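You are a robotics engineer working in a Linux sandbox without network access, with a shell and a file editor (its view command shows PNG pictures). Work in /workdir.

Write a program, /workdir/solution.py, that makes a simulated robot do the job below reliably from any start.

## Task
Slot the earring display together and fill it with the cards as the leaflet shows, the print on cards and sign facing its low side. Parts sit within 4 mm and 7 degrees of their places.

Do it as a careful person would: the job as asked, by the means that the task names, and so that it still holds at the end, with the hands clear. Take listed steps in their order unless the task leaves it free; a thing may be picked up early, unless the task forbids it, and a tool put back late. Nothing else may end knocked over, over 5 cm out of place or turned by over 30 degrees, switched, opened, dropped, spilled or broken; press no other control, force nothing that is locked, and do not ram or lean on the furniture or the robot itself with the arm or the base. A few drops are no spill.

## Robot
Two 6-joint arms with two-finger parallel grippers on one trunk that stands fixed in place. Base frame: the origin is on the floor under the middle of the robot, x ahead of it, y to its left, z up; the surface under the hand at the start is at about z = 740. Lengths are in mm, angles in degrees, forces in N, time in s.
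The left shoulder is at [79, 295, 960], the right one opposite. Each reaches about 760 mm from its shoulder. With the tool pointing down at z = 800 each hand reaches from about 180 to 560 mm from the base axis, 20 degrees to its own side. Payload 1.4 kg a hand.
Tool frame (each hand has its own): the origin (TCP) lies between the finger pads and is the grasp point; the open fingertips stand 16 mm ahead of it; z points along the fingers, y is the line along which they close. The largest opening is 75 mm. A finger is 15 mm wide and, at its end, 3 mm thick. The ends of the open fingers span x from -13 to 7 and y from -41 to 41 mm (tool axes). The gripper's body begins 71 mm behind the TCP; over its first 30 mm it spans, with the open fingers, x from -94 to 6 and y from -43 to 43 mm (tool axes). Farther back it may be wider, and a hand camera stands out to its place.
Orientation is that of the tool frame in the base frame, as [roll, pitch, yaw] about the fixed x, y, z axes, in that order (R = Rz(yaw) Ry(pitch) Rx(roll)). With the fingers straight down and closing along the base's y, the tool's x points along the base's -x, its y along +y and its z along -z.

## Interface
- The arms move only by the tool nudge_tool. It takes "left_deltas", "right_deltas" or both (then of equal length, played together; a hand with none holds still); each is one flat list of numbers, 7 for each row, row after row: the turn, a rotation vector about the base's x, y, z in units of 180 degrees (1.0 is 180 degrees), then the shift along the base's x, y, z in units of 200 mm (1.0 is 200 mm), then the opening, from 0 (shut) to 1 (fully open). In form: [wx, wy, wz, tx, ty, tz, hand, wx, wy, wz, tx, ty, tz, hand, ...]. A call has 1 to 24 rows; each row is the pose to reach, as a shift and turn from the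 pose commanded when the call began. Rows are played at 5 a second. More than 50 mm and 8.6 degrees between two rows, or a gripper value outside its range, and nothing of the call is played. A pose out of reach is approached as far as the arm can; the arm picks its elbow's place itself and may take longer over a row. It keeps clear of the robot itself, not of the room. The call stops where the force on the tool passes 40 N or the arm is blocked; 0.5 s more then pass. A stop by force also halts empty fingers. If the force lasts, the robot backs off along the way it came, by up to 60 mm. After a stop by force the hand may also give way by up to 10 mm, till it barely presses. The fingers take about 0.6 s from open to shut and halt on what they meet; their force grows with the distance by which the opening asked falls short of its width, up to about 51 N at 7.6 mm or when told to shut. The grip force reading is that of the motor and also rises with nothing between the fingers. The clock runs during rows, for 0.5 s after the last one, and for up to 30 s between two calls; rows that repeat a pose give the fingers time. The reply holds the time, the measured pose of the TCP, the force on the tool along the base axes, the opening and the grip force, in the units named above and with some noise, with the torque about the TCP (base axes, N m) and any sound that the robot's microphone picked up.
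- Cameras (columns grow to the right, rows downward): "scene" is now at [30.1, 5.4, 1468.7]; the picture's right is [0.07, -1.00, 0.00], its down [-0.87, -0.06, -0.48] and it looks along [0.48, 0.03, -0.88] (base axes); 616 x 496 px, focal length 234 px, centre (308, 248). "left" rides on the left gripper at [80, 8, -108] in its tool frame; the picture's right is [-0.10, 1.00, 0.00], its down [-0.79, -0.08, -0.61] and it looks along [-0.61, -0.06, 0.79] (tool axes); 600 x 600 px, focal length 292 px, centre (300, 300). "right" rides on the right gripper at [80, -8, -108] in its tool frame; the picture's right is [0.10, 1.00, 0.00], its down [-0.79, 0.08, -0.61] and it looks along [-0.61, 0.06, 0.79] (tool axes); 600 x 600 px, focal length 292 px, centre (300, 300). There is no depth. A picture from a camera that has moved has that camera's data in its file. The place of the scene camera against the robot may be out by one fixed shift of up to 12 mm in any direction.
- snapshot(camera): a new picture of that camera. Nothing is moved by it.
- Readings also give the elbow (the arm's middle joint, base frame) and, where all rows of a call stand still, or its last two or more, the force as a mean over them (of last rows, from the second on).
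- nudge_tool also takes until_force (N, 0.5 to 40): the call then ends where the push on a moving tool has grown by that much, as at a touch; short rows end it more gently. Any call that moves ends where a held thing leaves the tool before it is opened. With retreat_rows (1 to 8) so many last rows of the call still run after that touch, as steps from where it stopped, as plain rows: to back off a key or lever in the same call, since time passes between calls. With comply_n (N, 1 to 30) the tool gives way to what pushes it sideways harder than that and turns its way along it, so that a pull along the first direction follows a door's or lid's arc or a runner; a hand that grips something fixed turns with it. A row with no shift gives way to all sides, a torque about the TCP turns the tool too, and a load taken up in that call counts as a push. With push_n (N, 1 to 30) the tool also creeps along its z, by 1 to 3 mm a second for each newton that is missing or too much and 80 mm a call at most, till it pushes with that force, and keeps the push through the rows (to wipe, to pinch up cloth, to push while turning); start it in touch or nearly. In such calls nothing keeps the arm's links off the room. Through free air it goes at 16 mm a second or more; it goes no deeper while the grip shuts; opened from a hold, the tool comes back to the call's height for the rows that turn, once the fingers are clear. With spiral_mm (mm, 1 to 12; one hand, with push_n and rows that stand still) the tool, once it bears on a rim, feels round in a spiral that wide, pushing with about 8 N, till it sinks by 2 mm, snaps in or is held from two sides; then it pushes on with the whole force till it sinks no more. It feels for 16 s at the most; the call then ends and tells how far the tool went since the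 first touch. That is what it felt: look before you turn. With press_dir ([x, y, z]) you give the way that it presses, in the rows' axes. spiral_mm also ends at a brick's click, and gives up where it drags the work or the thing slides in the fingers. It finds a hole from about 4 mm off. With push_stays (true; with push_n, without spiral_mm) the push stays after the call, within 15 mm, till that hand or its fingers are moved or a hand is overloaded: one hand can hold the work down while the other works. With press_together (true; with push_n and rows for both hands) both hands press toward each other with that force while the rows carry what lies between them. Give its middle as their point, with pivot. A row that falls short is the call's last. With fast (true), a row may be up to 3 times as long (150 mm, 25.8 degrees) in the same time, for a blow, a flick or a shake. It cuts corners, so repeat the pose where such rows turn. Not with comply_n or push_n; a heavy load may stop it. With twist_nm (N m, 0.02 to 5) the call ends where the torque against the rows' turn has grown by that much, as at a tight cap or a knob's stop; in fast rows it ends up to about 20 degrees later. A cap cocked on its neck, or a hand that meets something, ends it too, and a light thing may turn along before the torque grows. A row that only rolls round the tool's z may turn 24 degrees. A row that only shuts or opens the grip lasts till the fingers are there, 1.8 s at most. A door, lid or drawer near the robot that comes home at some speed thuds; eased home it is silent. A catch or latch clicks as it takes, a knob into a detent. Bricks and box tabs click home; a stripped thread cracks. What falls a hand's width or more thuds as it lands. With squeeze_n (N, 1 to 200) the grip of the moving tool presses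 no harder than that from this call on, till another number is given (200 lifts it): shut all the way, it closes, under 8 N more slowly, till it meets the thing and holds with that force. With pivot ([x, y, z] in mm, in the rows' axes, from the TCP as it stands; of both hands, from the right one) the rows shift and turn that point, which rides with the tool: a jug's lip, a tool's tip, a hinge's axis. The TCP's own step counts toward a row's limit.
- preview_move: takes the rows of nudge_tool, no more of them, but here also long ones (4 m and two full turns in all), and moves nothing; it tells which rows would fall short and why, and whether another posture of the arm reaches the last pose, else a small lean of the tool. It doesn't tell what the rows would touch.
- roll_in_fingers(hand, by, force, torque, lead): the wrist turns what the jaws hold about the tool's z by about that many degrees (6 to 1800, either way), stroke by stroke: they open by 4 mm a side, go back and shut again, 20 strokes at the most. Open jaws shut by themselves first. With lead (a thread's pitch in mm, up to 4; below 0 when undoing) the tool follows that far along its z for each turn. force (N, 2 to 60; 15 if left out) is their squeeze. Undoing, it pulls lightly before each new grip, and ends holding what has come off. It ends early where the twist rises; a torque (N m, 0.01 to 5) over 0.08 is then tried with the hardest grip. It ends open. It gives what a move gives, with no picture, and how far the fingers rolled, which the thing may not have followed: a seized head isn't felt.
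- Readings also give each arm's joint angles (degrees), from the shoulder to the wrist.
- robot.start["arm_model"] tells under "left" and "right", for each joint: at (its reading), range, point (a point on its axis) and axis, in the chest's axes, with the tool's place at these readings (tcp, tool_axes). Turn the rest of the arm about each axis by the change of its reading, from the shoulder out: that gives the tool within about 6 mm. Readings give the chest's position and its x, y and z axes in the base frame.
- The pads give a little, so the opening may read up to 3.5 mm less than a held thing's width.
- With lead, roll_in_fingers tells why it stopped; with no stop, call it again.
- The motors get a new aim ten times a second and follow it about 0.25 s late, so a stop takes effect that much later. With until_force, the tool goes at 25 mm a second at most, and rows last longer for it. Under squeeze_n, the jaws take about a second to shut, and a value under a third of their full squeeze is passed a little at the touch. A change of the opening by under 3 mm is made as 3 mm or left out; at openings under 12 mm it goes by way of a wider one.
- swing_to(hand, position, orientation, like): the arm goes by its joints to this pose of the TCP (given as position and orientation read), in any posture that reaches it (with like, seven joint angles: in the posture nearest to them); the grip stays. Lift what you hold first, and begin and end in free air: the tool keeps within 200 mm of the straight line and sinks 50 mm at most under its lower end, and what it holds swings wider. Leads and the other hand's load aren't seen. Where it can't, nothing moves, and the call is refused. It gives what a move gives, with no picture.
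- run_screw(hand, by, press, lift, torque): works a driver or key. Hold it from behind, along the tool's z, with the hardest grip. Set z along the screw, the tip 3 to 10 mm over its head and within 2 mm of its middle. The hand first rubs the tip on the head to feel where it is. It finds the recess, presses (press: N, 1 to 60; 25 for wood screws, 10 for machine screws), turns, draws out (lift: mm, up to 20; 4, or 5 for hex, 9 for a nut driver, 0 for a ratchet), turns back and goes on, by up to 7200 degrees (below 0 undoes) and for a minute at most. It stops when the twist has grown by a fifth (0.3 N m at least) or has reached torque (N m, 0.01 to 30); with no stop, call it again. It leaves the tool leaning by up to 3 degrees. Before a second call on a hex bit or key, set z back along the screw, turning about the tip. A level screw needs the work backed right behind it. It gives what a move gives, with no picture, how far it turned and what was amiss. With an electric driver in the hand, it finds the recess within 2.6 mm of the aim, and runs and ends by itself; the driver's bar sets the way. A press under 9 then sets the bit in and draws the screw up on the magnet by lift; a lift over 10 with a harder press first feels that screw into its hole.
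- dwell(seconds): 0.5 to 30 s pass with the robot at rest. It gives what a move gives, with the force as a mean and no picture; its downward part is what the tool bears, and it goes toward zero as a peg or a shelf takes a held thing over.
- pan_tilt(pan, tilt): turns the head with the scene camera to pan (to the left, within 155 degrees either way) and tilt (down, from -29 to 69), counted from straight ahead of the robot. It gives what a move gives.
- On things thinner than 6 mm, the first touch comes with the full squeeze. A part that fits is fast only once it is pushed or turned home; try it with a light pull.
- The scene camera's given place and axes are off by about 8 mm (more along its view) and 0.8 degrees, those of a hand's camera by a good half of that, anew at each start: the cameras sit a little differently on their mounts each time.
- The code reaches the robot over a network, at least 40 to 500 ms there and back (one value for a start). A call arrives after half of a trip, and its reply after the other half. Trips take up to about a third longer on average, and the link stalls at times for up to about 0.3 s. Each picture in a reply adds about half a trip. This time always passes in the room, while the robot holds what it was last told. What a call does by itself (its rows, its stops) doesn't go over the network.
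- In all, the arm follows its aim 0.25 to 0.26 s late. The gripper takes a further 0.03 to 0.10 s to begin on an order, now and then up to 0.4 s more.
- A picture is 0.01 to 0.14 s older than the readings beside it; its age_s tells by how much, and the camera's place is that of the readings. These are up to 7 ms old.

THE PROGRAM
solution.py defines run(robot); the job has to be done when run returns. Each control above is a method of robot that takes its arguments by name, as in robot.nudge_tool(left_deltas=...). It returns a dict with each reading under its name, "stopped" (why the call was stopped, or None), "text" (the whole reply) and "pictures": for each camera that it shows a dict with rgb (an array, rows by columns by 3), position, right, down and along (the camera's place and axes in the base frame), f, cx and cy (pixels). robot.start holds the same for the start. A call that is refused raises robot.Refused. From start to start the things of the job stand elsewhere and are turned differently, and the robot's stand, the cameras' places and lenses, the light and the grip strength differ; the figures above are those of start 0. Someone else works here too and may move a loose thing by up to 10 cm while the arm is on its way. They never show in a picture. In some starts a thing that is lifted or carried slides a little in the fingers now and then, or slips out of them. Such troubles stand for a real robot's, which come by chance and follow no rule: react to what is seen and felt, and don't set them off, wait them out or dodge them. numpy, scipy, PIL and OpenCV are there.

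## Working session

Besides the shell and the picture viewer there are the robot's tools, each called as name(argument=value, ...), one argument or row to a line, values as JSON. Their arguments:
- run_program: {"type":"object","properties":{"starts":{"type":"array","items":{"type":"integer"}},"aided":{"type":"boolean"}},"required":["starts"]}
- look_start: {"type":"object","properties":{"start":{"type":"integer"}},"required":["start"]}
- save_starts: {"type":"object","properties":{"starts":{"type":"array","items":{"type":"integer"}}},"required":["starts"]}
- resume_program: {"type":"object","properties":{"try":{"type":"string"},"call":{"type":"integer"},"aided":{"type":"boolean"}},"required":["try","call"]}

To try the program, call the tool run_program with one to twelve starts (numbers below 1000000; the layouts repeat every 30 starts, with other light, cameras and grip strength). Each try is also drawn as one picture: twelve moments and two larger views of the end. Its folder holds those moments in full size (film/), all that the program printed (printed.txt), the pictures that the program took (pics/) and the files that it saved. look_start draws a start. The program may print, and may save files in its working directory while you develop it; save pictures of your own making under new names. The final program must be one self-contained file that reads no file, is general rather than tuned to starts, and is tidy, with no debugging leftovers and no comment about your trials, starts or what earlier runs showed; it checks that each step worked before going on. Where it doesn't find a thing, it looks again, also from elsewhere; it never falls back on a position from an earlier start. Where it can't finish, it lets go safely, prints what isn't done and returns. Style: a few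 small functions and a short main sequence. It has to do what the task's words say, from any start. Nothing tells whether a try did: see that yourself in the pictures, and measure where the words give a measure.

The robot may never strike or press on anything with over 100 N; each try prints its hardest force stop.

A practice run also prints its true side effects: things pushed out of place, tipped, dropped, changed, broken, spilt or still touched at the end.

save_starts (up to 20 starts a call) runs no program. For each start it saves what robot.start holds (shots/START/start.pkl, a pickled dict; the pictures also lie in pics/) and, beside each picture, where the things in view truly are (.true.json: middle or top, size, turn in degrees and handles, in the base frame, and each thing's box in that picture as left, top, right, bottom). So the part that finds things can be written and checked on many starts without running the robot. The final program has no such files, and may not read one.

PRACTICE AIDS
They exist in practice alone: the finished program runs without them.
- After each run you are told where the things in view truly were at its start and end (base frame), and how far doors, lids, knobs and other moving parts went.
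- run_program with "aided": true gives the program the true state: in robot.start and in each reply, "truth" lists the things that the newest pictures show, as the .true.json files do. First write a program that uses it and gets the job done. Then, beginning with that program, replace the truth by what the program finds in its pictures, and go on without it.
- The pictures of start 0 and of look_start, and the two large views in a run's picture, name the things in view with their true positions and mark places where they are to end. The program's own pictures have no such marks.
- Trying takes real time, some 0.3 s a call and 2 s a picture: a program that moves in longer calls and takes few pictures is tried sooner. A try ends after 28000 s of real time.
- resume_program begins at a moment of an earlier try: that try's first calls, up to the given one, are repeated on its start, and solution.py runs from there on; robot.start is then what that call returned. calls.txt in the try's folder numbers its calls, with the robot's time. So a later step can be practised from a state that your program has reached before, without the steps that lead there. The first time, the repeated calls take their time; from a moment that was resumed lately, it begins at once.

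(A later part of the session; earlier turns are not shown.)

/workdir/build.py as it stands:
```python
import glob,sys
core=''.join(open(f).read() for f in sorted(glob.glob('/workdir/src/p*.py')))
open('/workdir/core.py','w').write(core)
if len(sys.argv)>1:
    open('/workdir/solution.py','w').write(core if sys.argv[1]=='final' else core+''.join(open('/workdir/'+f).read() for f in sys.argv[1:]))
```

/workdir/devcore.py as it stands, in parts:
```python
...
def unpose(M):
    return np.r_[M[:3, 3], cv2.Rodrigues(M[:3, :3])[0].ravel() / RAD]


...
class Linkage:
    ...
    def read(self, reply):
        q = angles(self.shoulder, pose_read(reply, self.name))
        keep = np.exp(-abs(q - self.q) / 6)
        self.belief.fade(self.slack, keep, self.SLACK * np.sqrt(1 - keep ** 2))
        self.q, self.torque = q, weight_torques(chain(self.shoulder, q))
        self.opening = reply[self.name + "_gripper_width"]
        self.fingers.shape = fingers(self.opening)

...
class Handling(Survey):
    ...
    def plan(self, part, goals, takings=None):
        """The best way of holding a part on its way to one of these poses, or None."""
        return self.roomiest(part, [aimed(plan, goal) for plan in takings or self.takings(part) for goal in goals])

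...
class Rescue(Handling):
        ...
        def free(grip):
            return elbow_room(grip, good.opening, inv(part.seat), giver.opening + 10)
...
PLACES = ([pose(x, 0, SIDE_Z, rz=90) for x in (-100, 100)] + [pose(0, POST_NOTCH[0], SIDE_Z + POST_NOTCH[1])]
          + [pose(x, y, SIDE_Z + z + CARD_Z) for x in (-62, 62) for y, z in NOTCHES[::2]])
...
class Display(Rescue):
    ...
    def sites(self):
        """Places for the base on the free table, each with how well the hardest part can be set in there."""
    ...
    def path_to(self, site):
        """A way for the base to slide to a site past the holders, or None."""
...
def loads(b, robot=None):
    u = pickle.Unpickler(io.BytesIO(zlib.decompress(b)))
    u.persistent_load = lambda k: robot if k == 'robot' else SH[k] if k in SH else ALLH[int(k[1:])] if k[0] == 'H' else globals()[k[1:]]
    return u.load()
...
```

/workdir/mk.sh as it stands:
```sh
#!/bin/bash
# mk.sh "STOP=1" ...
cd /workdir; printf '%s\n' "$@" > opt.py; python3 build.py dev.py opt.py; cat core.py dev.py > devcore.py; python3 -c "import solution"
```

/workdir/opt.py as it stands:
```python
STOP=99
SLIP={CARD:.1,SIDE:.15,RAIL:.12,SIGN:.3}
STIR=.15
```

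```bash
cd /workdir && ls runs | head -30 && wc -l src/*.py solution.py && wc -l runs/048_start508/log.txt && sed -n 1,200p runs/048_start508/log.txt | cut -c1-220 | tail -120
```

```text
002_start1
004_start0
005_start9
006_start9
007_start0
007_start12
007_start13
007_start14
007_start2
007_start20
007_start23
007_start28
007_start4
007_start5
007_start6
007_start7
008_start14
008_start9
009_start0
010_start0
011_start0
011_start13
011_start16
011_start23
011_start4
011_start6
012_start13
012_start4
013_start0
013_start4
   222 src/p1_geometry.py
   215 src/p2_belief.py
   376 src/p3_vision.py
   140 src/p4_arm.py
   226 src/p5_bench.py
   127 src/p6_survey.py
   480 src/p7_handling.py
   330 src/p8_rescue.py
   404 src/p9_job.py
  2520 solution.py
  5040 total
196 runs/048_start508/log.txt
 107 t267 look left rail*71
 108 t273 go right n1 q[-3, -49, 102, 75, 13, 21]
 110 t274 look right base81 stand67 holder78 rail*63 side67 side64 sign53
 110 t274 orient mid[315.0 -116.8 1075.4] x[-4.1 0.5 9.1] y[-4.2 -9.0 -1.4] z[8.1 -4.4 3.9] orientedFalse
 112 t282 go left n1 q[-65, 22, 106, 17, 16, 96]
 114 t283 look left base72 stand73 rail82 side65 rail*63 side71 sign55
 115 t288 go right n2 q[3, -28, 126, 44, 32, -20]
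 117 t289 look right base80 holder73 stand51 rail71 rail66 rail*55 side58 side59 sign49
 117 t289 orient mid[347.5 -99.9 919.6] x[-8.4 -4.6 -2.8] y[2.6 -8.0 5.4] z[-4.8 3.8 7.9] orientedFalse
 119 t298 go left n2 q[-51, 43, 89, 60, 56, 62]
 121 t299 look left base89 holder79 stand88 rail83 rail78 rail*70 sign95
 123 t308 go right n2 q[27, 28, 58, 61, 29, -67]
 125 t309 look right base80 holder73 rail70 rail83 rail*72
 125 t309 orient mid[422.8 110.6 899.8] x[-2.0 -5.6 -8.0] y[-5.6 -6.1 5.6] z[-8.1 5.6 -1.9] orientedFalse
 127 t318 go right n1 q[-55, -8, 98, 72, 0, 0]
 129 t324 go left n1 q[-30, 34, 73, 64, -18, -15]
 131 t326 look left base83 stand75 holder78 rail75 side68 rail*79 side59 sign75
 133 t334 go right n1 q[40, -18, 111, 35, 11, 25]
 135 t335 look right base81 holder75 rail73 rail*61
 135 t335 orient mid[385.0 35.5 924.3] x[9.6 -2.8 0.8] y[0.2 3.4 9.4] z[-2.9 -9.0 3.3] orientedTrue
 135 t335 transfer left goodTrue [60.0 0.0 20.0] tilt-15 flip0 q[-31.0, 19.0, 88.0, 43.0, -13.0, -12.0] cpu6
 136 t344 go left n1 q[-31, 19, 88, 43, -13, -12]
 139 t354 go right n3 q[14, 19, 97, 18, 56, 28]
 141 t355 look left base83 stand77 side66 rail*82 side51 sign65
 143 t357 look right holder79 base88 rail*75
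 146 t360 look left base85 stand77 side67 rail*82 side50 sign68
 148 t361 look right holder78 base88 rail*76
 151 t364 look right holder78 base88 rail*82
 153 t368 hover right n2 [-0.1 -0.7 0.9 0.0 0.1 0.1]
 155 t370 pinch rail right True w17.6/18 F[-0.8 -1.2 -0.1]
 159 t382 go left n1 q[55, -8, 98, 72, 0, 0]
 159 t382 hand_over rail now right cpu16
STEP 1 set_base call 159 t 382.4 real 543 cpu 84
 161 t392 go right n2 q[-55, -8, 98, 72, 0, 0]
 163 t393 raking ease13.0 [292.0 25.4 89.5] None
 163 t393 raking ease13.0 [287.5 337.7 85.1] None
  TROUBLE there is no room to put a rail aside
  RECOVER 163 None
 169 t404 look scene base88 holder74 stand74 rail75 rail84 rail*77 side69 side62 sign0
STEP 1 set_base call 169 t 403.9 real 577 cpu 89
 171 t405 raking ease13.0 [292.1 25.7 89.6] None
 171 t405 raking ease13.0 [287.3 337.5 85.1] None
  TROUBLE there is no place within reach to build the display
  RECOVER 171 None
 177 t413 look scene base88 holder75 stand73 rail75 rail84 rail*77 side69 side62 sign0
STEP 1 set_base call 177 t 413.1 real 590 cpu 92
 179 t414 raking ease13.0 [292.1 25.7 89.6] None
 179 t414 raking ease13.0 [287.3 337.4 85.1] None
  TROUBLE there is no place within reach to build the display
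  RECOVER 179 None
 185 t422 look scene base88 holder74 stand73 rail75 rail84 rail*78 side69 side63 sign0
STEP 1 set_base call 185 t 422.4 real 604 cpu 94
 187 t424 raking ease13.0 [292.1 25.7 89.6] None
 187 t424 raking ease13.0 [287.3 337.3 85.1] None
  TROUBLE there is no place within reach to build the display
  RECOVER 187 None
 193 t432 look scene base88 holder75 stand74 rail75 rail84 rail*78 side69 side63 sign0
STEP 1 set_base call 193 t 431.8 real 618 cpu 97
 195 t433 raking ease13.0 [292.1 25.7 89.6] None
 195 t433 raking ease13.0 [287.2 337.2 85.2] None
  TROUBLE there is no place within reach to build the display
  RECOVER 195 None
 201 t441 look scene base88 holder76 stand74 rail75 rail84 rail*78 side69 side63 sign0
STEP 1 set_base call 201 t 441.3 real 632 cpu 99
 203 t443 raking ease13.0 [292.1 25.6 89.6] None
 203 t443 raking ease13.0 [287.2 337.2 85.2] None
  TROUBLE there is no place within reach to build the display
  RECOVER 203 None
 209 t451 look scene base88 holder77 stand74 rail75 rail84 rail*76 side69 side63 sign0
STEP 1 set_base call 209 t 450.8 real 646 cpu 102
 211 t452 raking ease13.0 [292.1 25.6 89.6] None
 211 t452 raking ease13.0 [287.1 337.2 85.2] None
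  TROUBLE there is no place within reach to build the display
  RECOVER 211 None
 217 t460 look scene base88 holder78 stand74 rail76 rail84 rail*77 side69 side63 sign0
STEP 1 set_base call 217 t 460.4 real 660 cpu 105
 219 t462 raking ease13.0 [292.1 25.6 89.6] None
 219 t462 raking ease13.0 [287.1 337.1 85.2] None
  TROUBLE there is no place within reach to build the display
  RECOVER 219 None
 225 t470 look scene base88 holder77 stand74 rail75 rail84 rail*77 side69 side63 sign0
STEP 1 set_base call 225 t 469.5 real 671 cpu 107
 227 t471 raking ease13.0 [292.1 25.6 89.6] None
 227 t471 raking ease13.0 [287.1 337.1 85.2] None
  TROUBLE there is no place within reach to build the display
  RECOVER 227 None
 233 t479 look scene base88 holder77 stand74 rail75 rail84 rail*77 side69 side63 sign0
STEP 1 set_base call 233 t 478.9 real 685 cpu 110
 235 t480 raking ease13.0 [292.1 25.6 89.6] None
 235 t480 raking ease13.0 [287.0 337.1 85.2] None
  TROUBLE there is no place within reach to build the display
  RECOVER 235 None
 241 t488 look scene base88 holder78 stand73 rail75 rail84 rail*76 side69 side63 sign0
STEP 1 set_base call 241 t 488.3 real 697 cpu 112
 243 t490 raking ease13.0 [292.0 25.5 89.6] None
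 243 t490 raking ease13.0 [287.0 337.1 85.2] None
  TROUBLE there is no place within reach to build the display
Traceback (most recent call last):
  File "solution.py", line 2702, in run
    for step in (d.survey, d.set_base, d.build): d.persist(step)
                                                 ~~~~~~~~~^^^^^^
  File "solution.py", line 2487, in persist
    return step()
  File "solution.py", line 2695, in g
    f(s, *a)
    ~^^^^^^^
  File "solution.py", line 2351, in set_base
    path = self.site is not None and self.path_to(self.site) or self.choose_path()
                                                                ~~~~~~~~~~~~~~~~^^
  File "solution.py", line 2573, in g
    t0 = time.process_time(); r = f(s, *a, **k)
                                  ~^^^^^^^^^^^^
  File "solution.py", line 2229, in choose_path
    raise Trouble("there is no place within reach to build the display")
<run_path>.Trouble: there is no place within reach to build the display

GIVE UP
 246 t495 go left n1 q[55, -8, 98, 72, 0, 0]
 250 t509 go right n2 q[48, 30, 100, 42, -12, -32]
 257 t526 go right n1 q[-55, -8, 98, 72, 0, 0]
```

```bash
cd /workdir && sed -n 1,78p runs/048_start508/log.txt | cut -c1-200; ls runs/048_start508
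```

```text
STEP 0 survey call 0 t 0 real 0 cpu 1
 1 t3 go left n1 q[55, -8, 98, 72, 0, 0]
 3 t12 go right n1 q[-55, -8, 98, 72, 0, 0]
 5 t13 locate base True [482.8 22.5 -96.1]
 5 t13 locate holder of the sides True [497.9 -202.3 1.6]
 5 t13 locate card holder True [577.9 306.3 -72.9]
 5 t13 locate rail True [350.5 133.4 90.1]
 5 t13 locate rail True [298.2 33.6 89.6]
 5 t13 locate rail True [293.4 344.7 85.2]
 6 t23 go left n1 q[14, 23, 102, 32, -35, 50]
 8 t24 look left base74 holder80 stand74 side48 side53 sign72
 9 t28 go left n1 q[-16, 35, 84, 42, -20, 8]
 11 t29 look left base70 stand74 holder83 rail61 side68 side49 sign69
 12 t34 go left n1 q[11, 36, 84, 34, -22, 79]
 14 t35 look left base80 holder73 stand53 rail80 rail81 sign57
 15 t39 go left n1 q[-14, 55, 44, 71, -38, 93]
 17 t40 look left base82 stand73 rail85 rail90 side58 side62 sign64
 19 t49 go left n1 q[55, -8, 98, 72, 0, 0]
 21 t58 go right n1 q[38, 29, 97, 71, -55, 83]
 23 t59 look right stand75 side58 side56 sign56
 25 t68 go right n1 q[22, 14, 120, -2, 9, -21]
 27 t69 look right base85 holder78 stand66 side49 sign57
 28 t72 go right n1 q[24, 4, 119, 34, -24, -2]
 30 t74 look right base83 stand75 holder80 side58 side59 sign54
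 31 t77 go right n1 q[35, 14, 114, 16, 7, -36]
 33 t78 look right base78 holder78 rail75 rail71 rail78 stand71
 35 t87 go right n1 q[-55, -8, 98, 72, 0, 0]
STEP 1 set_base call 35 t 86.9 real 67 cpu 9
 37 t88 raking ease13.0 [344.9 127.6 89.8] None
 37 t88 raking ease13.0 [292.1 27.6 89.5] None
 37 t88 raking ease13.0 [287.7 339.2 85.0] None
 37 t88 choose_path [377.4 -1.9 -94.7] n9 rails2 cpu35
 37 t88 raking ease13.0 [344.9 127.6 89.8] None
 37 t88 plan rail left [0.0 0.0 20.0] tilt-0 flip1 lean0
 40 t128 go left n1 q[-37, 32, 110, 39, 0, 53]
 42 t129 look left base74 stand80 rail81 rail81 rail62 side63 side43 sign67
 45 t132 look left base73 stand82 rail82 rail84 rail67 side59 side44 sign69
 46 t134 hover left n1 [0.9 0.5 -0.9 0.1 -0.0 -0.0]
 48 t136 close_on rail True w17.3 off[0.6 -0.0 0.1 -0.0 -0.1 0.0]
  FUSE rail 74
   STOPPED 51 INJECTED (left hand): left the tool [352.4 114.0 840.0]
  TROUBLE the left arm was stopped: INJECTED (left hand): left the tool
  RECOVER 51 None
 58 t156 go left n1 q[55, -8, 98, 72, 0, 0]
 60 t157 look scene base88 holder74 stand73 rail75 rail85 side69 side63 sign0
 62 t158 look scene base88 holder74 stand73 rail75 rail84 side68 side63 sign0
 64 t166 go left n1 q[-3, 24, 126, 16, -42, 43]
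 66 t167 look left base78 stand67 holder89 rail64 side52 side32 sign70
 67 t172 go left n1 q[2, 17, 132, 36, -54, 88]
 69 t173 look left base71 stand71 rail69 rail75 side50 side44 sign74
 69 t173 orient mid[340.3 135.4 756.4] x[-1.9 -9.8 -0.0] y[-9.3 1.8 -3.1] z[3.0 -0.6 -9.5] orientedFalse
 71 t185 go right n2 q[46, 39, 100, 13, 48, -44]
 73 t186 look right base57 holder76 rail71 rail78
 74 t191 go left n1 q[9, 20, 126, 19, -53, 56]
 76 t192 look left base78 stand64 holder88 rail66 side53 side45 sign74
 77 t197 go left n1 q[12, 4, 152, -14, -45, 18]
 79 t198 look left base77 stand77 holder86 rail78 side57 side43 sign75
 79 t198 orient mid[343.3 127.1 750.3] x[-1.8 -9.8 -0.1] y[-9.0 1.7 -4.1] z[4.0 -0.7 -9.1] orientedFalse
 80 t205 go left n1 q[8, 27, 122, 35, -58, 100]
 82 t206 look left base69 stand62 holder86 rail68 rail78 side45 side54 sign75
 84 t215 go right n2 q[46, 39, 95, 15, -3, 26]
 86 t216 look right base73 holder76 rail72
 86 t216 orient mid[346.7 124.8 748.8] x[-1.8 -9.8 -0.1] y[-0.6 0.0 10.0] z[-9.8 1.8 -0.6] orientedFalse
 87 t222 go left n2 q[1, 36, 110, 70, -52, 112]
 89 t223 look left base69 stand68 rail66 rail85 side52 side67 sign77
 89 t223 orient mid[345.5 124.9 749.5] x[-1.9 -9.8 -0.0] y[-9.8 1.9 -0.1] z[0.1 -0.0 -10.0] orientedFalse
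 89 t223 find_fallen rail mid[345.5 124.9 749.5] x[-1.9 -9.8 -0.0] y[-9.8 1.9 -0.1] z[0.1 -0.0 -10.0] orientedFalse cpu18
 89 t223 hold rail o32 left [0.0 -0.0 -2.0] tilt180 flip1 lean0 m11.8
 92 t238 go right n2 q[-55, -8, 98, 72, 0, 0]
 94 t245 go left n2 q[-38, 31, 112, 37, 0, 62]
 96 t246 look left base69 stand90 rail79 rail69 rail85 side50 side58 sign74
 99 t249 look left base68 stand85 rail82 rail67 rail86 side45 side55 sign73
 100 t251 hover left n1 [1.3 -0.9 -0.7 0.0 0.2 0.1]
 102 t254 pinch rail left True w17.3/18 F[-0.2 0.6 1.2]
 102 t254 close_on rail True w17.3 off[0.7 -0.0 -1.2 -0.0 -0.1 0.0]
 105 t266 go left n3 q[-40, 16, 98, 4, -75, 50]
 107 t267 look left rail*71
 108 t273 go right n1 q[-3, -49, 102, 75, 13, 21]
calls.txt
ck01.z
ckfail.z
ckr163.z
ckr171.z
ckr179.z
ckr187.z
ckr195.z
ckr203.z
ckr211.z
ckr219.z
ckr227.z
ckr235.z
ckr51.z
film
film.png
log.txt
look0008.z
look0011.z
look0014.z
look0017.z
look0023.z
look0027.z
look0030.z
look0033.z
look0042.z
look0045.z
look0060.z
look0062.z
look0066.z
look0069.z
look0073.z
look0076.z
look0079.z
look0082.z
look0086.z
look0089.z
look0096.z
look0099.z
look0107.z
look0110.z
look0114.z
look0117.z
look0121.z
look0125.z
look0131.z
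look0135.z
look0141.z
look0143.z
look0146.z
look0148.z
look0151.z
look0169.z
look0177.z
look0185.z
look0193.z
look0201.z
look0209.z
look0217.z
look0225.z
look0233.z
look0241.z
pics
printed.txt
solution.py
```

```bash
cd /workdir && cat src/p9_job.py
```

```text
# ---------------------------------------------------------------- the display

SIDE_Z = 7.5
NOTCHES = ((36, 85), (-8, 55), (-52, 25))
CARD_Z = 8.0
POST_NOTCH = (62, 162)
HARD = 4.0
# on the base: the two sides, the sign, and the cards in the corners
PLACES = ([pose(x, 0, SIDE_Z, rz=90) for x in (-100, 100)] + [pose(0, POST_NOTCH[0], SIDE_Z + POST_NOTCH[1])]
          + [pose(x, y, SIDE_Z + z + CARD_Z) for x in (-62, 62) for y, z in NOTCHES[::2]])
# shut fingers laid over the far top edge of a rail, leaning along its y, the way that they draw it
HOOKS = grips([(x, 16 - over, abs(x) / 15 + 12 / over) for x in (0, -25, 25) for over in (14, 9, 4)], (0, -20, 20),
              [pose(0, -9, 18, rx=-lean) @ pose(y=-4) for lean in (20, 33, 46, 55)])


def footprint(place, shape, border):
    """Points all over the ground that a thing covers, with a border."""
    x, y = shape.size[:2] / 2 + border
    return moved(place, np.mgrid[-x:x:21j, -y:y:9j, :1].reshape(3, -1).T)


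def slide(stops):
    """Close poses on the table through these poses."""
    path = []
    for a, b in zip(stops, stops[1:]):
        shift, turn = (b - a)[:3, 3], heading(inv(a) @ b)
        count = int((norm(shift) + 2 * abs(turn)) / 12) + 1
        path += [pose(*shift * k / count) @ a @ pose(rz=turn * k / count) for k in range(1, count + 1)]
    return path


class Display(Rescue):
    """The steps of the leaflet."""

    def __init__(self, robot):
        super().__init__(robot)
        self.drawn, self.site = np.zeros(2), None

    def holder_shift(self, site, obstacles):
        """The shift of the card holder, if any, after which all cards are easy to bring to a site."""
        def worst(shift):
            return min(max((reach(arm, shift @ level(card.pose) @ grip) - 3 * cost for arm, cost, grip in holds), default=0) for card in cards)
        cards = [card for card in self.cards if card.parent is self.holder]
        holds = [(arm, cost, grip) for arm in self.arms for cost, grip in HANDLES[CARD].grips
                 if min(max(reach(arm, site @ place @ grip) for place in row) for row in (PLACES[3::2], PLACES[4::2])) > 3]
        shifts = [pose(far * np.cos(turn * RAD), far * np.sin(turn * RAD)) for far in (22, 33, 55, 75) for turn in range(90, 241, 15)]
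        shifts = [shift for shift in shifts if gap(moved(shift, self.holder.solids), obstacles) > 8
                  and self.free[cell_of(footprint(shift @ self.holder.pose, CARD_HOLDER, 15))].all()]
        return max([np.eye(4)] + shifts, key=lambda s: min(worst(s), 7) - np.sqrt(norm(s[:3, 3])) / 2 + s[1, 3] / 50)

    def sites(self):
        """Places for the base on the free table, each with how well the hardest part can be set in there."""
        shift = self.holder_shift(pose(350, -20, TABLE_Z, rz=-90), self.stand.solids)
        holders = np.concatenate([self.stand.solids, self.holder.solids, moved(shift, self.holder.solids)])
        frame, hand = np.concatenate([moved(place, SIDE.solids) for place in PLACES[:2]]), np.concatenate([jaws(14), PALM])
        takings = [self.takings(part) for part in self.sides + [self.sign]]
        arm = min(self.arms, key=lambda a: norm((a.shoulder - self.holder.pose)[:2, 3]))
        plans = [plan for plan in self.takings(self.cards[4], shift) if plan.arm is arm]
        takings += [[plan for plan in plans if gap(moved(place @ plan.grip, hand), frame) > 5] for place in PLACES[3:]]

        def handiness(site):
            merits = []
            for place, plans in zip(PLACES, takings):
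                merits.append(-99)
                for plan in plans:
                    if plan.spare / 2 - plan.cost > merits[-1]:
                        merits[-1] = max(merits[-1], aimed(plan, site @ place).merit)
            post = min(norm(moved(site, np.array([-100, 62, 0])) - (shift @ card.pose)[:3, 3]) for card in self.cards)
            return 1.2 * min(merits[:5] + [(post - 85) / 8]) + np.clip(min(merits[5:]), 0, 3)
        sites, tried = [], self.random.uniform((260, -170, -120), (460, 90, -60), (4000, 3))
        for count in (200, 320):
            for x, y, yaw in tried:
                site = pose(x, y, self.table.pose[2, 3], rz=yaw)
                if len(sites) < count and self.free[cell_of(footprint(site, BASE, 2))].all():
                    room = gap(moved(site, BASE.solids), holders)
                    if room > 10:
                        sites.append((handiness(site) + room / 30, site))
            sites.sort(key=lambda s: -s[0])
            tried = [unpose(site)[[0, 1, 5]] + self.random.normal(0, (8, 8, 3)) for _, site in sites[:10] * 40]
        return sites

    def path_to(self, site):
        """A way for the base to slide to a site past the holders, or None."""
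        here, holders = level(self.base.pose), np.concatenate([self.stand.solids, self.holder.solids])
        need = min(13, gap(self.base.solids, holders), gap(moved(site, BASE.solids), holders)) - 1
        for size in np.linspace(0, 1, 60):
            end = site if abs(heading(inv(here) @ site)) < 90 + 20 * size * self.random.normal() else site @ pose(rz=180)
            direct = slide([here, end])
            middle = pose(*self.random.normal(0, 70 * size, 2)) @ direct[len(direct) // 2] @ pose(rz=self.random.normal(0, 40 * size))
            path = slide([here, middle, end])
            if all(gap(moved(place, BASE.solids), holders) > need and self.free[cell_of(footprint(place, BASE, -5))].all() for place in path):
                return path
        return None

    def in_the_way(self, path):
        swept = np.concatenate([moved(place, BASE.solids) for place in path])
        near = [rail for rail in self.rails if gap(rail.solids, swept) < min(18, gap(rail.solids, self.base.solids) - 1)]
        return [rail for rail in self.rails if rail.parent in self.arms] or near, swept

    def choose_path(self):
        """The way of the base to a site where the hands reach all seats."""
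        best = -50, None
        for merit, site in self.sites()[::3]:
            for part, place in zip(self.sides + [self.sign], PLACES):
                plan = self.plan(part, [site @ place]) if merit > best[0] else None
                merit = min(merit, plan.merit - 6) if plan else -99
            path = self.path_to(site) if merit > best[0] else None
            if path:
                best = max(best, (merit - len(path) / 30 - 0.2 * len(self.in_the_way(path)[0]), path), key=lambda b: b[0])
        if best[1] is None:
            raise Trouble("there is no place within reach to build the display")
        return best[1]

    def ease(self, rail, place):
        """How easy a rail would be to take from a place."""
        best = -9
        for plan in sorted(self.takings(rail, place @ inv(level(rail.pose))), key=lambda plan: plan.cost - plan.spare / 2):
            merit = plan.spare / 2 - plan.cost
            if merit + 8 > best and (room := self.bare_way(plan.arm, rail, place, place @ plan.grip)[1]) > 0:
                best = max(best, merit + min(room, 8))
        return best

    def raking(self, rail):
        """The best way of drawing a rail over the table to where it is easier to take, or None."""
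        others, now, options = self.solids(rail), self.ease(rail, level(rail.pose)), []
        for here in (level(rail.pose), level(rail.pose) @ pose(rz=180)) if now < 7 else ():
            path = list(itertools.takewhile(lambda place: gap(moved(place @ pose(y=12), RAIL.solids), others) > 6, slide([here, here @ pose(y=100)])))
            gains = [self.ease(rail, place) - now - k / 4 for k, place in enumerate(path)]
            for arm in (arm for arm in self.arms if not arm.held and max(gains, default=0) > 3):
                clear = self.clearance(arm, [rail], alone=True)
                for cost, hook in HOOKS:
                    spare = reach(arm, here @ hook)
                    steps = list(itertools.takewhile(lambda place: min(spare, reach(arm, place @ hook)) > 1
                                                     and clear(arm.joints(place @ hook), jaws(0)) > 2, path))
                    if max(gains[:len(steps)], default=0) > 3:
                        last = np.argmax(gains[:len(steps)])
                        options.append(Plan(arm, hook, cost, spare, [here] + path[:last + 1], gains[last] + spare / 4 - cost))
        for plan in sorted(options, key=lambda plan: -plan.merit):
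            if all(self.hook_way(plan.arm, rail, place @ plan.grip)[1] > 2 for place in (plan.goal[0], plan.goal[-1])):
                return plan
        return None

    def hook_way(self, arm, rail, tool):
        return self.way_out(arm, self.clearance(arm, [rail], alone=True), tool, jaws(0), 6)

    def rake(self, rail, plan):
        arm, before = plan.arm, level(rail.pose)
        way = self.hook_way(arm, rail, plan.goal[0] @ plan.grip)[0]
        arm.grip(0)
        self.travel(arm, way[-1], way)
        if self.confirm(arm, rail):
            path = [level(rail.pose) @ inv(before) @ place for place in plan.goal]
            way = self.hook_way(arm, rail, path[0] @ plan.grip)[0] or way
            arm.follow(way[::-1], pace=12)
            arm.follow([arm.joints(raised(place, -2) @ plan.grip) for place in path], pace=7)
            rail.put(self.table, self.lying(path[-1]), ROUGH)
            arm.follow(self.hook_way(arm, rail, path[-1] @ plan.grip)[0] or [arm.joints(raised(arm.pose, 30))], pace=16)
            self.confirm(arm, rail)

    def bring_near(self, rail):
        """Rake a rail nearer to the hands if it is awkward to take where it lies."""
        for _ in range(3):
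            if rail.parent is not self.table or not (plan := self.raking(rail)):
                return
            self.rake(rail, plan)

    def lay_bys(self, rail, swept):
        """Places where a rail is easy to take and out of the way of the base, the best first."""
        others, places = self.solids(rail), []
        tried = self.random.uniform((230, -560, -180), (600, 560, 180), (8000, 3))
        for _ in range(2):
            for x, y, yaw in tried:
                place = pose(x, y, self.table.pose[2, 3], rz=yaw)
                solids = moved(place, RAIL.solids)
                if self.free[cell_of(footprint(place, RAIL, 13))].all() and (room := min(gap(solids, others, 36) + 9, gap(solids, swept, 45))) > 0:
                    spare = max(reach(arm, place @ grip) for arm in self.arms for _, grip in HANDLES[RAIL].grips[:2])
                    places.append((room / 10 + min(room - 35, 0) / 2 + spare - norm((place - rail.pose)[:3, 3]) / 150, room, place))
            places.sort(key=lambda p: -p[0])
            tried = [unpose(place)[[0, 1, 5]] + self.random.normal(0, (10, 10, 4)) for _, _, place in places[:60] * 30]
        return [place for _, room, place in places if room > 22]

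    def put_aside(self, rail, swept):
        """Lay a rail out of the way of the base."""
        self.bring_near(rail)
        places = self.lay_bys(rail, swept)
        for first in range(0, len(places), 4):
            if self.plan(rail, places[first:first + 4]):
                arm, goal = self.take(rail, lambda: places[first:first + 4])
                way = self.carry(arm, rail, goal)
                self.look(self.view(arm))
                arm.follow(way, pace=16)
                arm.hover(raised(goal, 5), inv(rail.seat), (4, 4, 2.5, 1.5, 0.8, 3))
                arm.pull(raised(arm.pose, goal[2, 3] - rail.pose[2, 3] - 2))
                self.release(arm, rail, self.table)
                return self.confirm(arm, rail)
        self.site = None
        raise Trouble("there is no room to put a rail aside")

    def hauling(self, path):
        """The hold on an end wall of the base that takes it farthest along a path."""
        best = -99, None
        for plan in self.takings(self.base):
            arm, clear, steps = plan.arm, self.clearance(plan.arm, [self.base], alone=True), 0
            for place in path:
                q = arm.joints(place @ plan.grip)
                if arm.leeway(q) < 4 or clear(q, jaws(22)) < 7:
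                    break
                steps += 1
            merit = steps + plan.spare / 4 - plan.cost
            if steps and merit > best[0] and self.bare_way(arm, self.base, None, self.base.pose @ plan.grip)[1] > 2:
                best = merit, plan._replace(goal=path[:steps])
        if best[1] is None:
            raise Trouble("the base is out of reach")
        return best[1]

    def haul(self, plan):
        """Slide the base by an end wall."""
        base, arm = self.base, plan.arm
        self.travel(arm, arm.true_q, [arm.joints(place @ plan.grip) for place in plan.goal])
        if not self.close_on(base, plan):
            return False
        for place in plan.goal + plan.goal[-1:] * 4:
            if place is not plan.goal[-1] or norm(unpose(inv(place) @ base.pose)[[0, 1, 5]]) > 3:
                arm.pull(place @ inv(base.seat))
        self.release(arm, base, self.table)
        return self.confirm(arm, base)

    def set_base(self):
        """Slide the base to where both hands can work on it, its front towards the robot."""
        self.chart()
        for rail in self.rails:
            self.bring_near(rail)
        path = self.site is not None and self.path_to(self.site) or self.choose_path()
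        for _ in range(10):
            self.site = path[-1]
            off = unpose(inv(path[-1]) @ self.base.pose)
            if norm(off[:2]) < 10 and abs(off[5]) < 3:
                if self.base.pose[0, 1] < 0:
                    self.base.turn(pose(rz=180))
                return
            rails, swept = self.in_the_way(path)
            if rails:
                self.put_aside(rails[0], swept)
            else:
                self.haul(self.hauling(path))
                path = self.path_to(path[-1]) or self.choose_path()
        raise Trouble("the base does not slide to its place")

    def set_sides(self):
        self.mend()
        for side, place in zip(self.sides, PLACES):
            if side not in self.seats:
                self.fit_in(side, Seat(SIDE, [self.base], place))

    def set_rails(self):
        """The top rail comes first, as it holds the sides at the right distance for the others."""
        self.mend()
        for number, (y, z) in enumerate(NOTCHES):
            if self.rails[number] not in self.seats:
                seat = Seat(RAIL, self.sides, pose(y, 0, z))
                self.rails[number:] = sorted(self.rails[number:], key=lambda rail: (rail.parent not in self.arms, -self.merit(rail, seat)))
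                rail = self.rails[number]
                self.bring_near(rail)
                if rail.parent is self.table and self.merit(rail, seat) == -99:
                    self.put_aside(rail, NOTHING)
                self.fit_in(rail, seat)
        for _ in range(3):
            if abs(self.lean()) > 0.9 and len(self.group(self.holder)) > len(self.cards):
                self.reseat(self.rails[0])
                self.mend()

    def waiting(self, colour):
        """The cards of a colour that are still to be set in."""
        return [card for card in self.cards if card.colour == colour and card not in self.seats and card not in self.lost]

    def slots(self, colour):
        """The free seats for cards of a colour."""
        seats = [Seat(CARD, [self.rails[CARD_COLOURS.index(colour)]], pose(x, 0, CARD_Z)) for x in (-62, 0, 62)]
        return [seat for seat in seats if all(norm(seat.offset(part)[:3]) > 15 for part in self.seats if part.shape is CARD)]

    def draw_holder(self, shift):
        """Slide the card holder by one of its cards."""
        holder, before = self.holder, self.holder.pose
        cards = sorted(self.group(holder)[1:], key=lambda card: norm(card.local[:2, 3] - (0, -20)))
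        card, plan = next(((c, plan) for c in cards if (plan := self.plan(c, [shift @ level(c.pose)]))), (None, None))
        if plan is None or not self.close_on(card, plan):
            raise Trouble("the card holder could not be taken hold of")
        slot, place = pose(*(inv(before) @ card.pose)[:2, 3], 6), shift @ holder.pose
        try:
            for step in slide([holder.pose, place]) + [place] * 3:
                if step is not place or norm((card.pose - place @ slot)[:2, 3]) > 4:
                    plan.arm.pull(step @ slot @ inv(card.seat))
        finally:
            holder.put(self.table, self.lying(card.pose @ inv(slot)), ROUGH)
            self.drawn += (holder.pose - before)[:2, 3]
            self.release(plan.arm, card, holder)
            card.put(holder, slot, SLOTTED[CARD])
        self.confirm(plan.arm, holder)

    def next_card(self, colour):
        """Share out the free slots among the cards, and give the farthest card with its slot.

        Where a card cannot be brought to a free slot, one that is in already moves on to make room for it.
        """
        seats = self.slots(colour)
        cards = [card for card in self.waiting(colour) if card.parent in self.arms] or self.waiting(colour)
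        merits = np.array([[self.merit(card, seat) for seat in seats] for card in cards])
        pairs = sorted(zip(*linear_sum_assignment(np.exp(-merits / 4))), key=lambda pair: merits[pair])
        card, seat, worst = cards[pairs[0][0]], seats[pairs[0][1]], merits[pairs[0]]
        for other in self.seats:
            if (worst < HARD and other.colour == colour and card.parent not in self.arms and self.merit(other, seat) > HARD
                    and any(aimed(plan, other.pose).merit + 5 > max(worst, 0) for plan in self.takings(card))):
                return other, seat
        k, j = max(np.argwhere(merits > HARD) if worst < HARD < merits.max() else pairs,
                   key=lambda pair: cards[pair[0]].local[1, 3] + merits[tuple(pair)] / 10)
        return cards[k], seats[j]

    def set_cards(self, colour):
        """Draw the holder near if need be, and slide it back before its last card is taken."""
        self.mend()
        while self.waiting(colour):
            left = len(self.group(self.holder)) - 1
            if left > 1 and not any(arm.held for arm in self.arms):
                shift = self.holder_shift(self.base.pose, self.solids(*self.group(self.holder)))
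                if shift[:2, 3].any():
                    self.draw_holder(shift)
            elif left == 1 and norm(self.drawn) > 38 and not any(arm.held for arm in self.arms):
                self.draw_holder(pose(*unit(self.drawn) * 22 - self.drawn))
            self.fit_in(*self.next_card(colour))

    def set_sign(self):
        self.mend()
        if self.sign not in self.seats:
            self.fit_in(self.sign, Seat(SIGN, self.sides, pose(POST_NOTCH[0], 0, POST_NOTCH[1])))

    def check(self):
        """Look the display over from both hands till every part has been seen in its place, and take them away."""
        self.unseen = list(self.seats)
        for arm in self.arms:
            for rail in self.rails[::2]:
                self.behold(arm, rail, self.seats[rail], elsewhere=True)
            for part in self.unseen if arm is self.right else ():
                self.behold(arm, part, self.seats[part], elsewhere=True)
            self.mend()
            self.park()

    def build(self):
        """The steps after the base, in their order; each does what is left of it."""
        self.set_sides()
        self.set_rails()
        for colour in CARD_COLOURS:
            self.set_cards(colour)
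        if self.lost:
            self.lost = []
            raise Trouble("a card is missing")
        self.set_sign()
        self.check()

    def persist(self, step):
        """Do a step; after a mishap, put things in order and go on with it.

        A fallen card that cannot be got at is left till the holder is empty, when there is more room.
        """
        mishaps, progress = 0, len(self.seats)
        while True:
            try:
                if mishaps:
                    self.recover()
                return step()
            except Trouble:
                mishaps, progress = 1 if len(self.seats) > progress else mishaps + 1, max(progress, len(self.seats))
                cards = [part for part in self.astray() if part.shape is CARD and part.parent is self.floor]
                if mishaps > 6 and cards and len(self.group(self.holder)) > 1:
                    self.lost, mishaps = self.lost + cards, 1
                if mishaps > 11:
                    raise

    def give_up(self):
        """Lay down what the hands hold, and take them away."""
        for arm in self.arms:
            with contextlib.suppress(Trouble, self.robot.Refused):
                self.get_clear(arm)
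                if arm.held:
                    self.lay_down(arm)
            with contextlib.suppress(Trouble, self.robot.Refused):
                self.travel(arm, arm.rest)

    def undone(self):
        parts = self.sides + self.rails + self.cards + [self.sign]
        return [part.name for part in parts if part not in self.seats or not self.seats[part].holds(part)]


def run(robot):
    display = Display(robot)
    try:
        for step in (display.survey, display.set_base, display.build):
            display.persist(step)
    except (Trouble, robot.Refused) as trouble:
        print(f"Stopped, as {trouble}.")
        display.give_up()
    if display.undone():
        print("Not in place:", ", ".join(display.undone()))
```

```bash
cd /workdir && ./mk.sh STOP=99 >/dev/null; cat > t508.py <<'E'
from devcore import *
import time
d=loads(open('runs/048_start508/ckr171.z','rb').read())[0]
print(type(d), d.site)
for r in d.rails: print(r.parent.__class__.__name__, np.round(unpose(r.pose),1))
print('base',np.round(unpose(d.base.pose),1),'holder',np.round(unpose(d.holder.pose),1),'stand',np.round(unpose(d.stand.pose),1))
print(d.free.shape, d.free.mean())
d0=loads(open('runs/048_start508/ck01.z','rb').read())[0]
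print(d0.free.shape, d0.free.mean())
import cv2
cv2.imwrite('free508.png', cv2.resize(np.hstack([d0.free,d.free]).astype(np.uint8)*255,None,fx=2,fy=2,interpolation=0))
t=time.time()
s=d.sites()
print(len(s), time.time()-t)
for m,site in s[:6]: print(round(m,1), np.round(unpose(site),1))
for m,site in s[:12:3]:
    for part,place in zip(d.sides+[d.sign],PLACES):
        p=d.plan(part,[site@place]); print(part.name, p and round(p.merit,1), end='; ')
    print(d.path_to(site) is not None)
E
OMP_NUM_THREADS=1 python3 t508.py; python3 build.py final
```

```text
<class 'devcore.Display'> None
Arm [ 191.9 -483.4  993.7  -15.8  -31.1  -53.2]
Frame [292.1  25.7 740.2   0.1   0.   89.6]
Frame [287.3 337.5 740.2   0.1   0.   85.1]
base [478.9  13.6 740.1  -0.   -0.  -95.9] holder [572.9 297.8 740.   -0.    0.  -72.8] stand [ 493.7 -213.4  739.8    0.     0.     1.5]
(300, 500) 0.42822
(300, 500) 0.4278666666666667
320 2.079575300216675
-114.5 [370.   53.6 740.4   0.    0.  -96.3]
-114.5 [ 381.9   38.   740.4    0.     0.  -109.5]
-114.5 [359.5  21.  740.4   0.    0.  -72.7]
-114.5 [330.1  85.  740.4   0.    0.  -88.4]
-114.5 [405.5  39.4 740.4   0.    0.  -79.3]
-114.5 [417.1  41.4 740.4   0.    0.  -71.3]
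side None; side None; sign None; True
side None; side None; sign None; True
side None; side None; sign None; True
side None; side None; sign None; True
```

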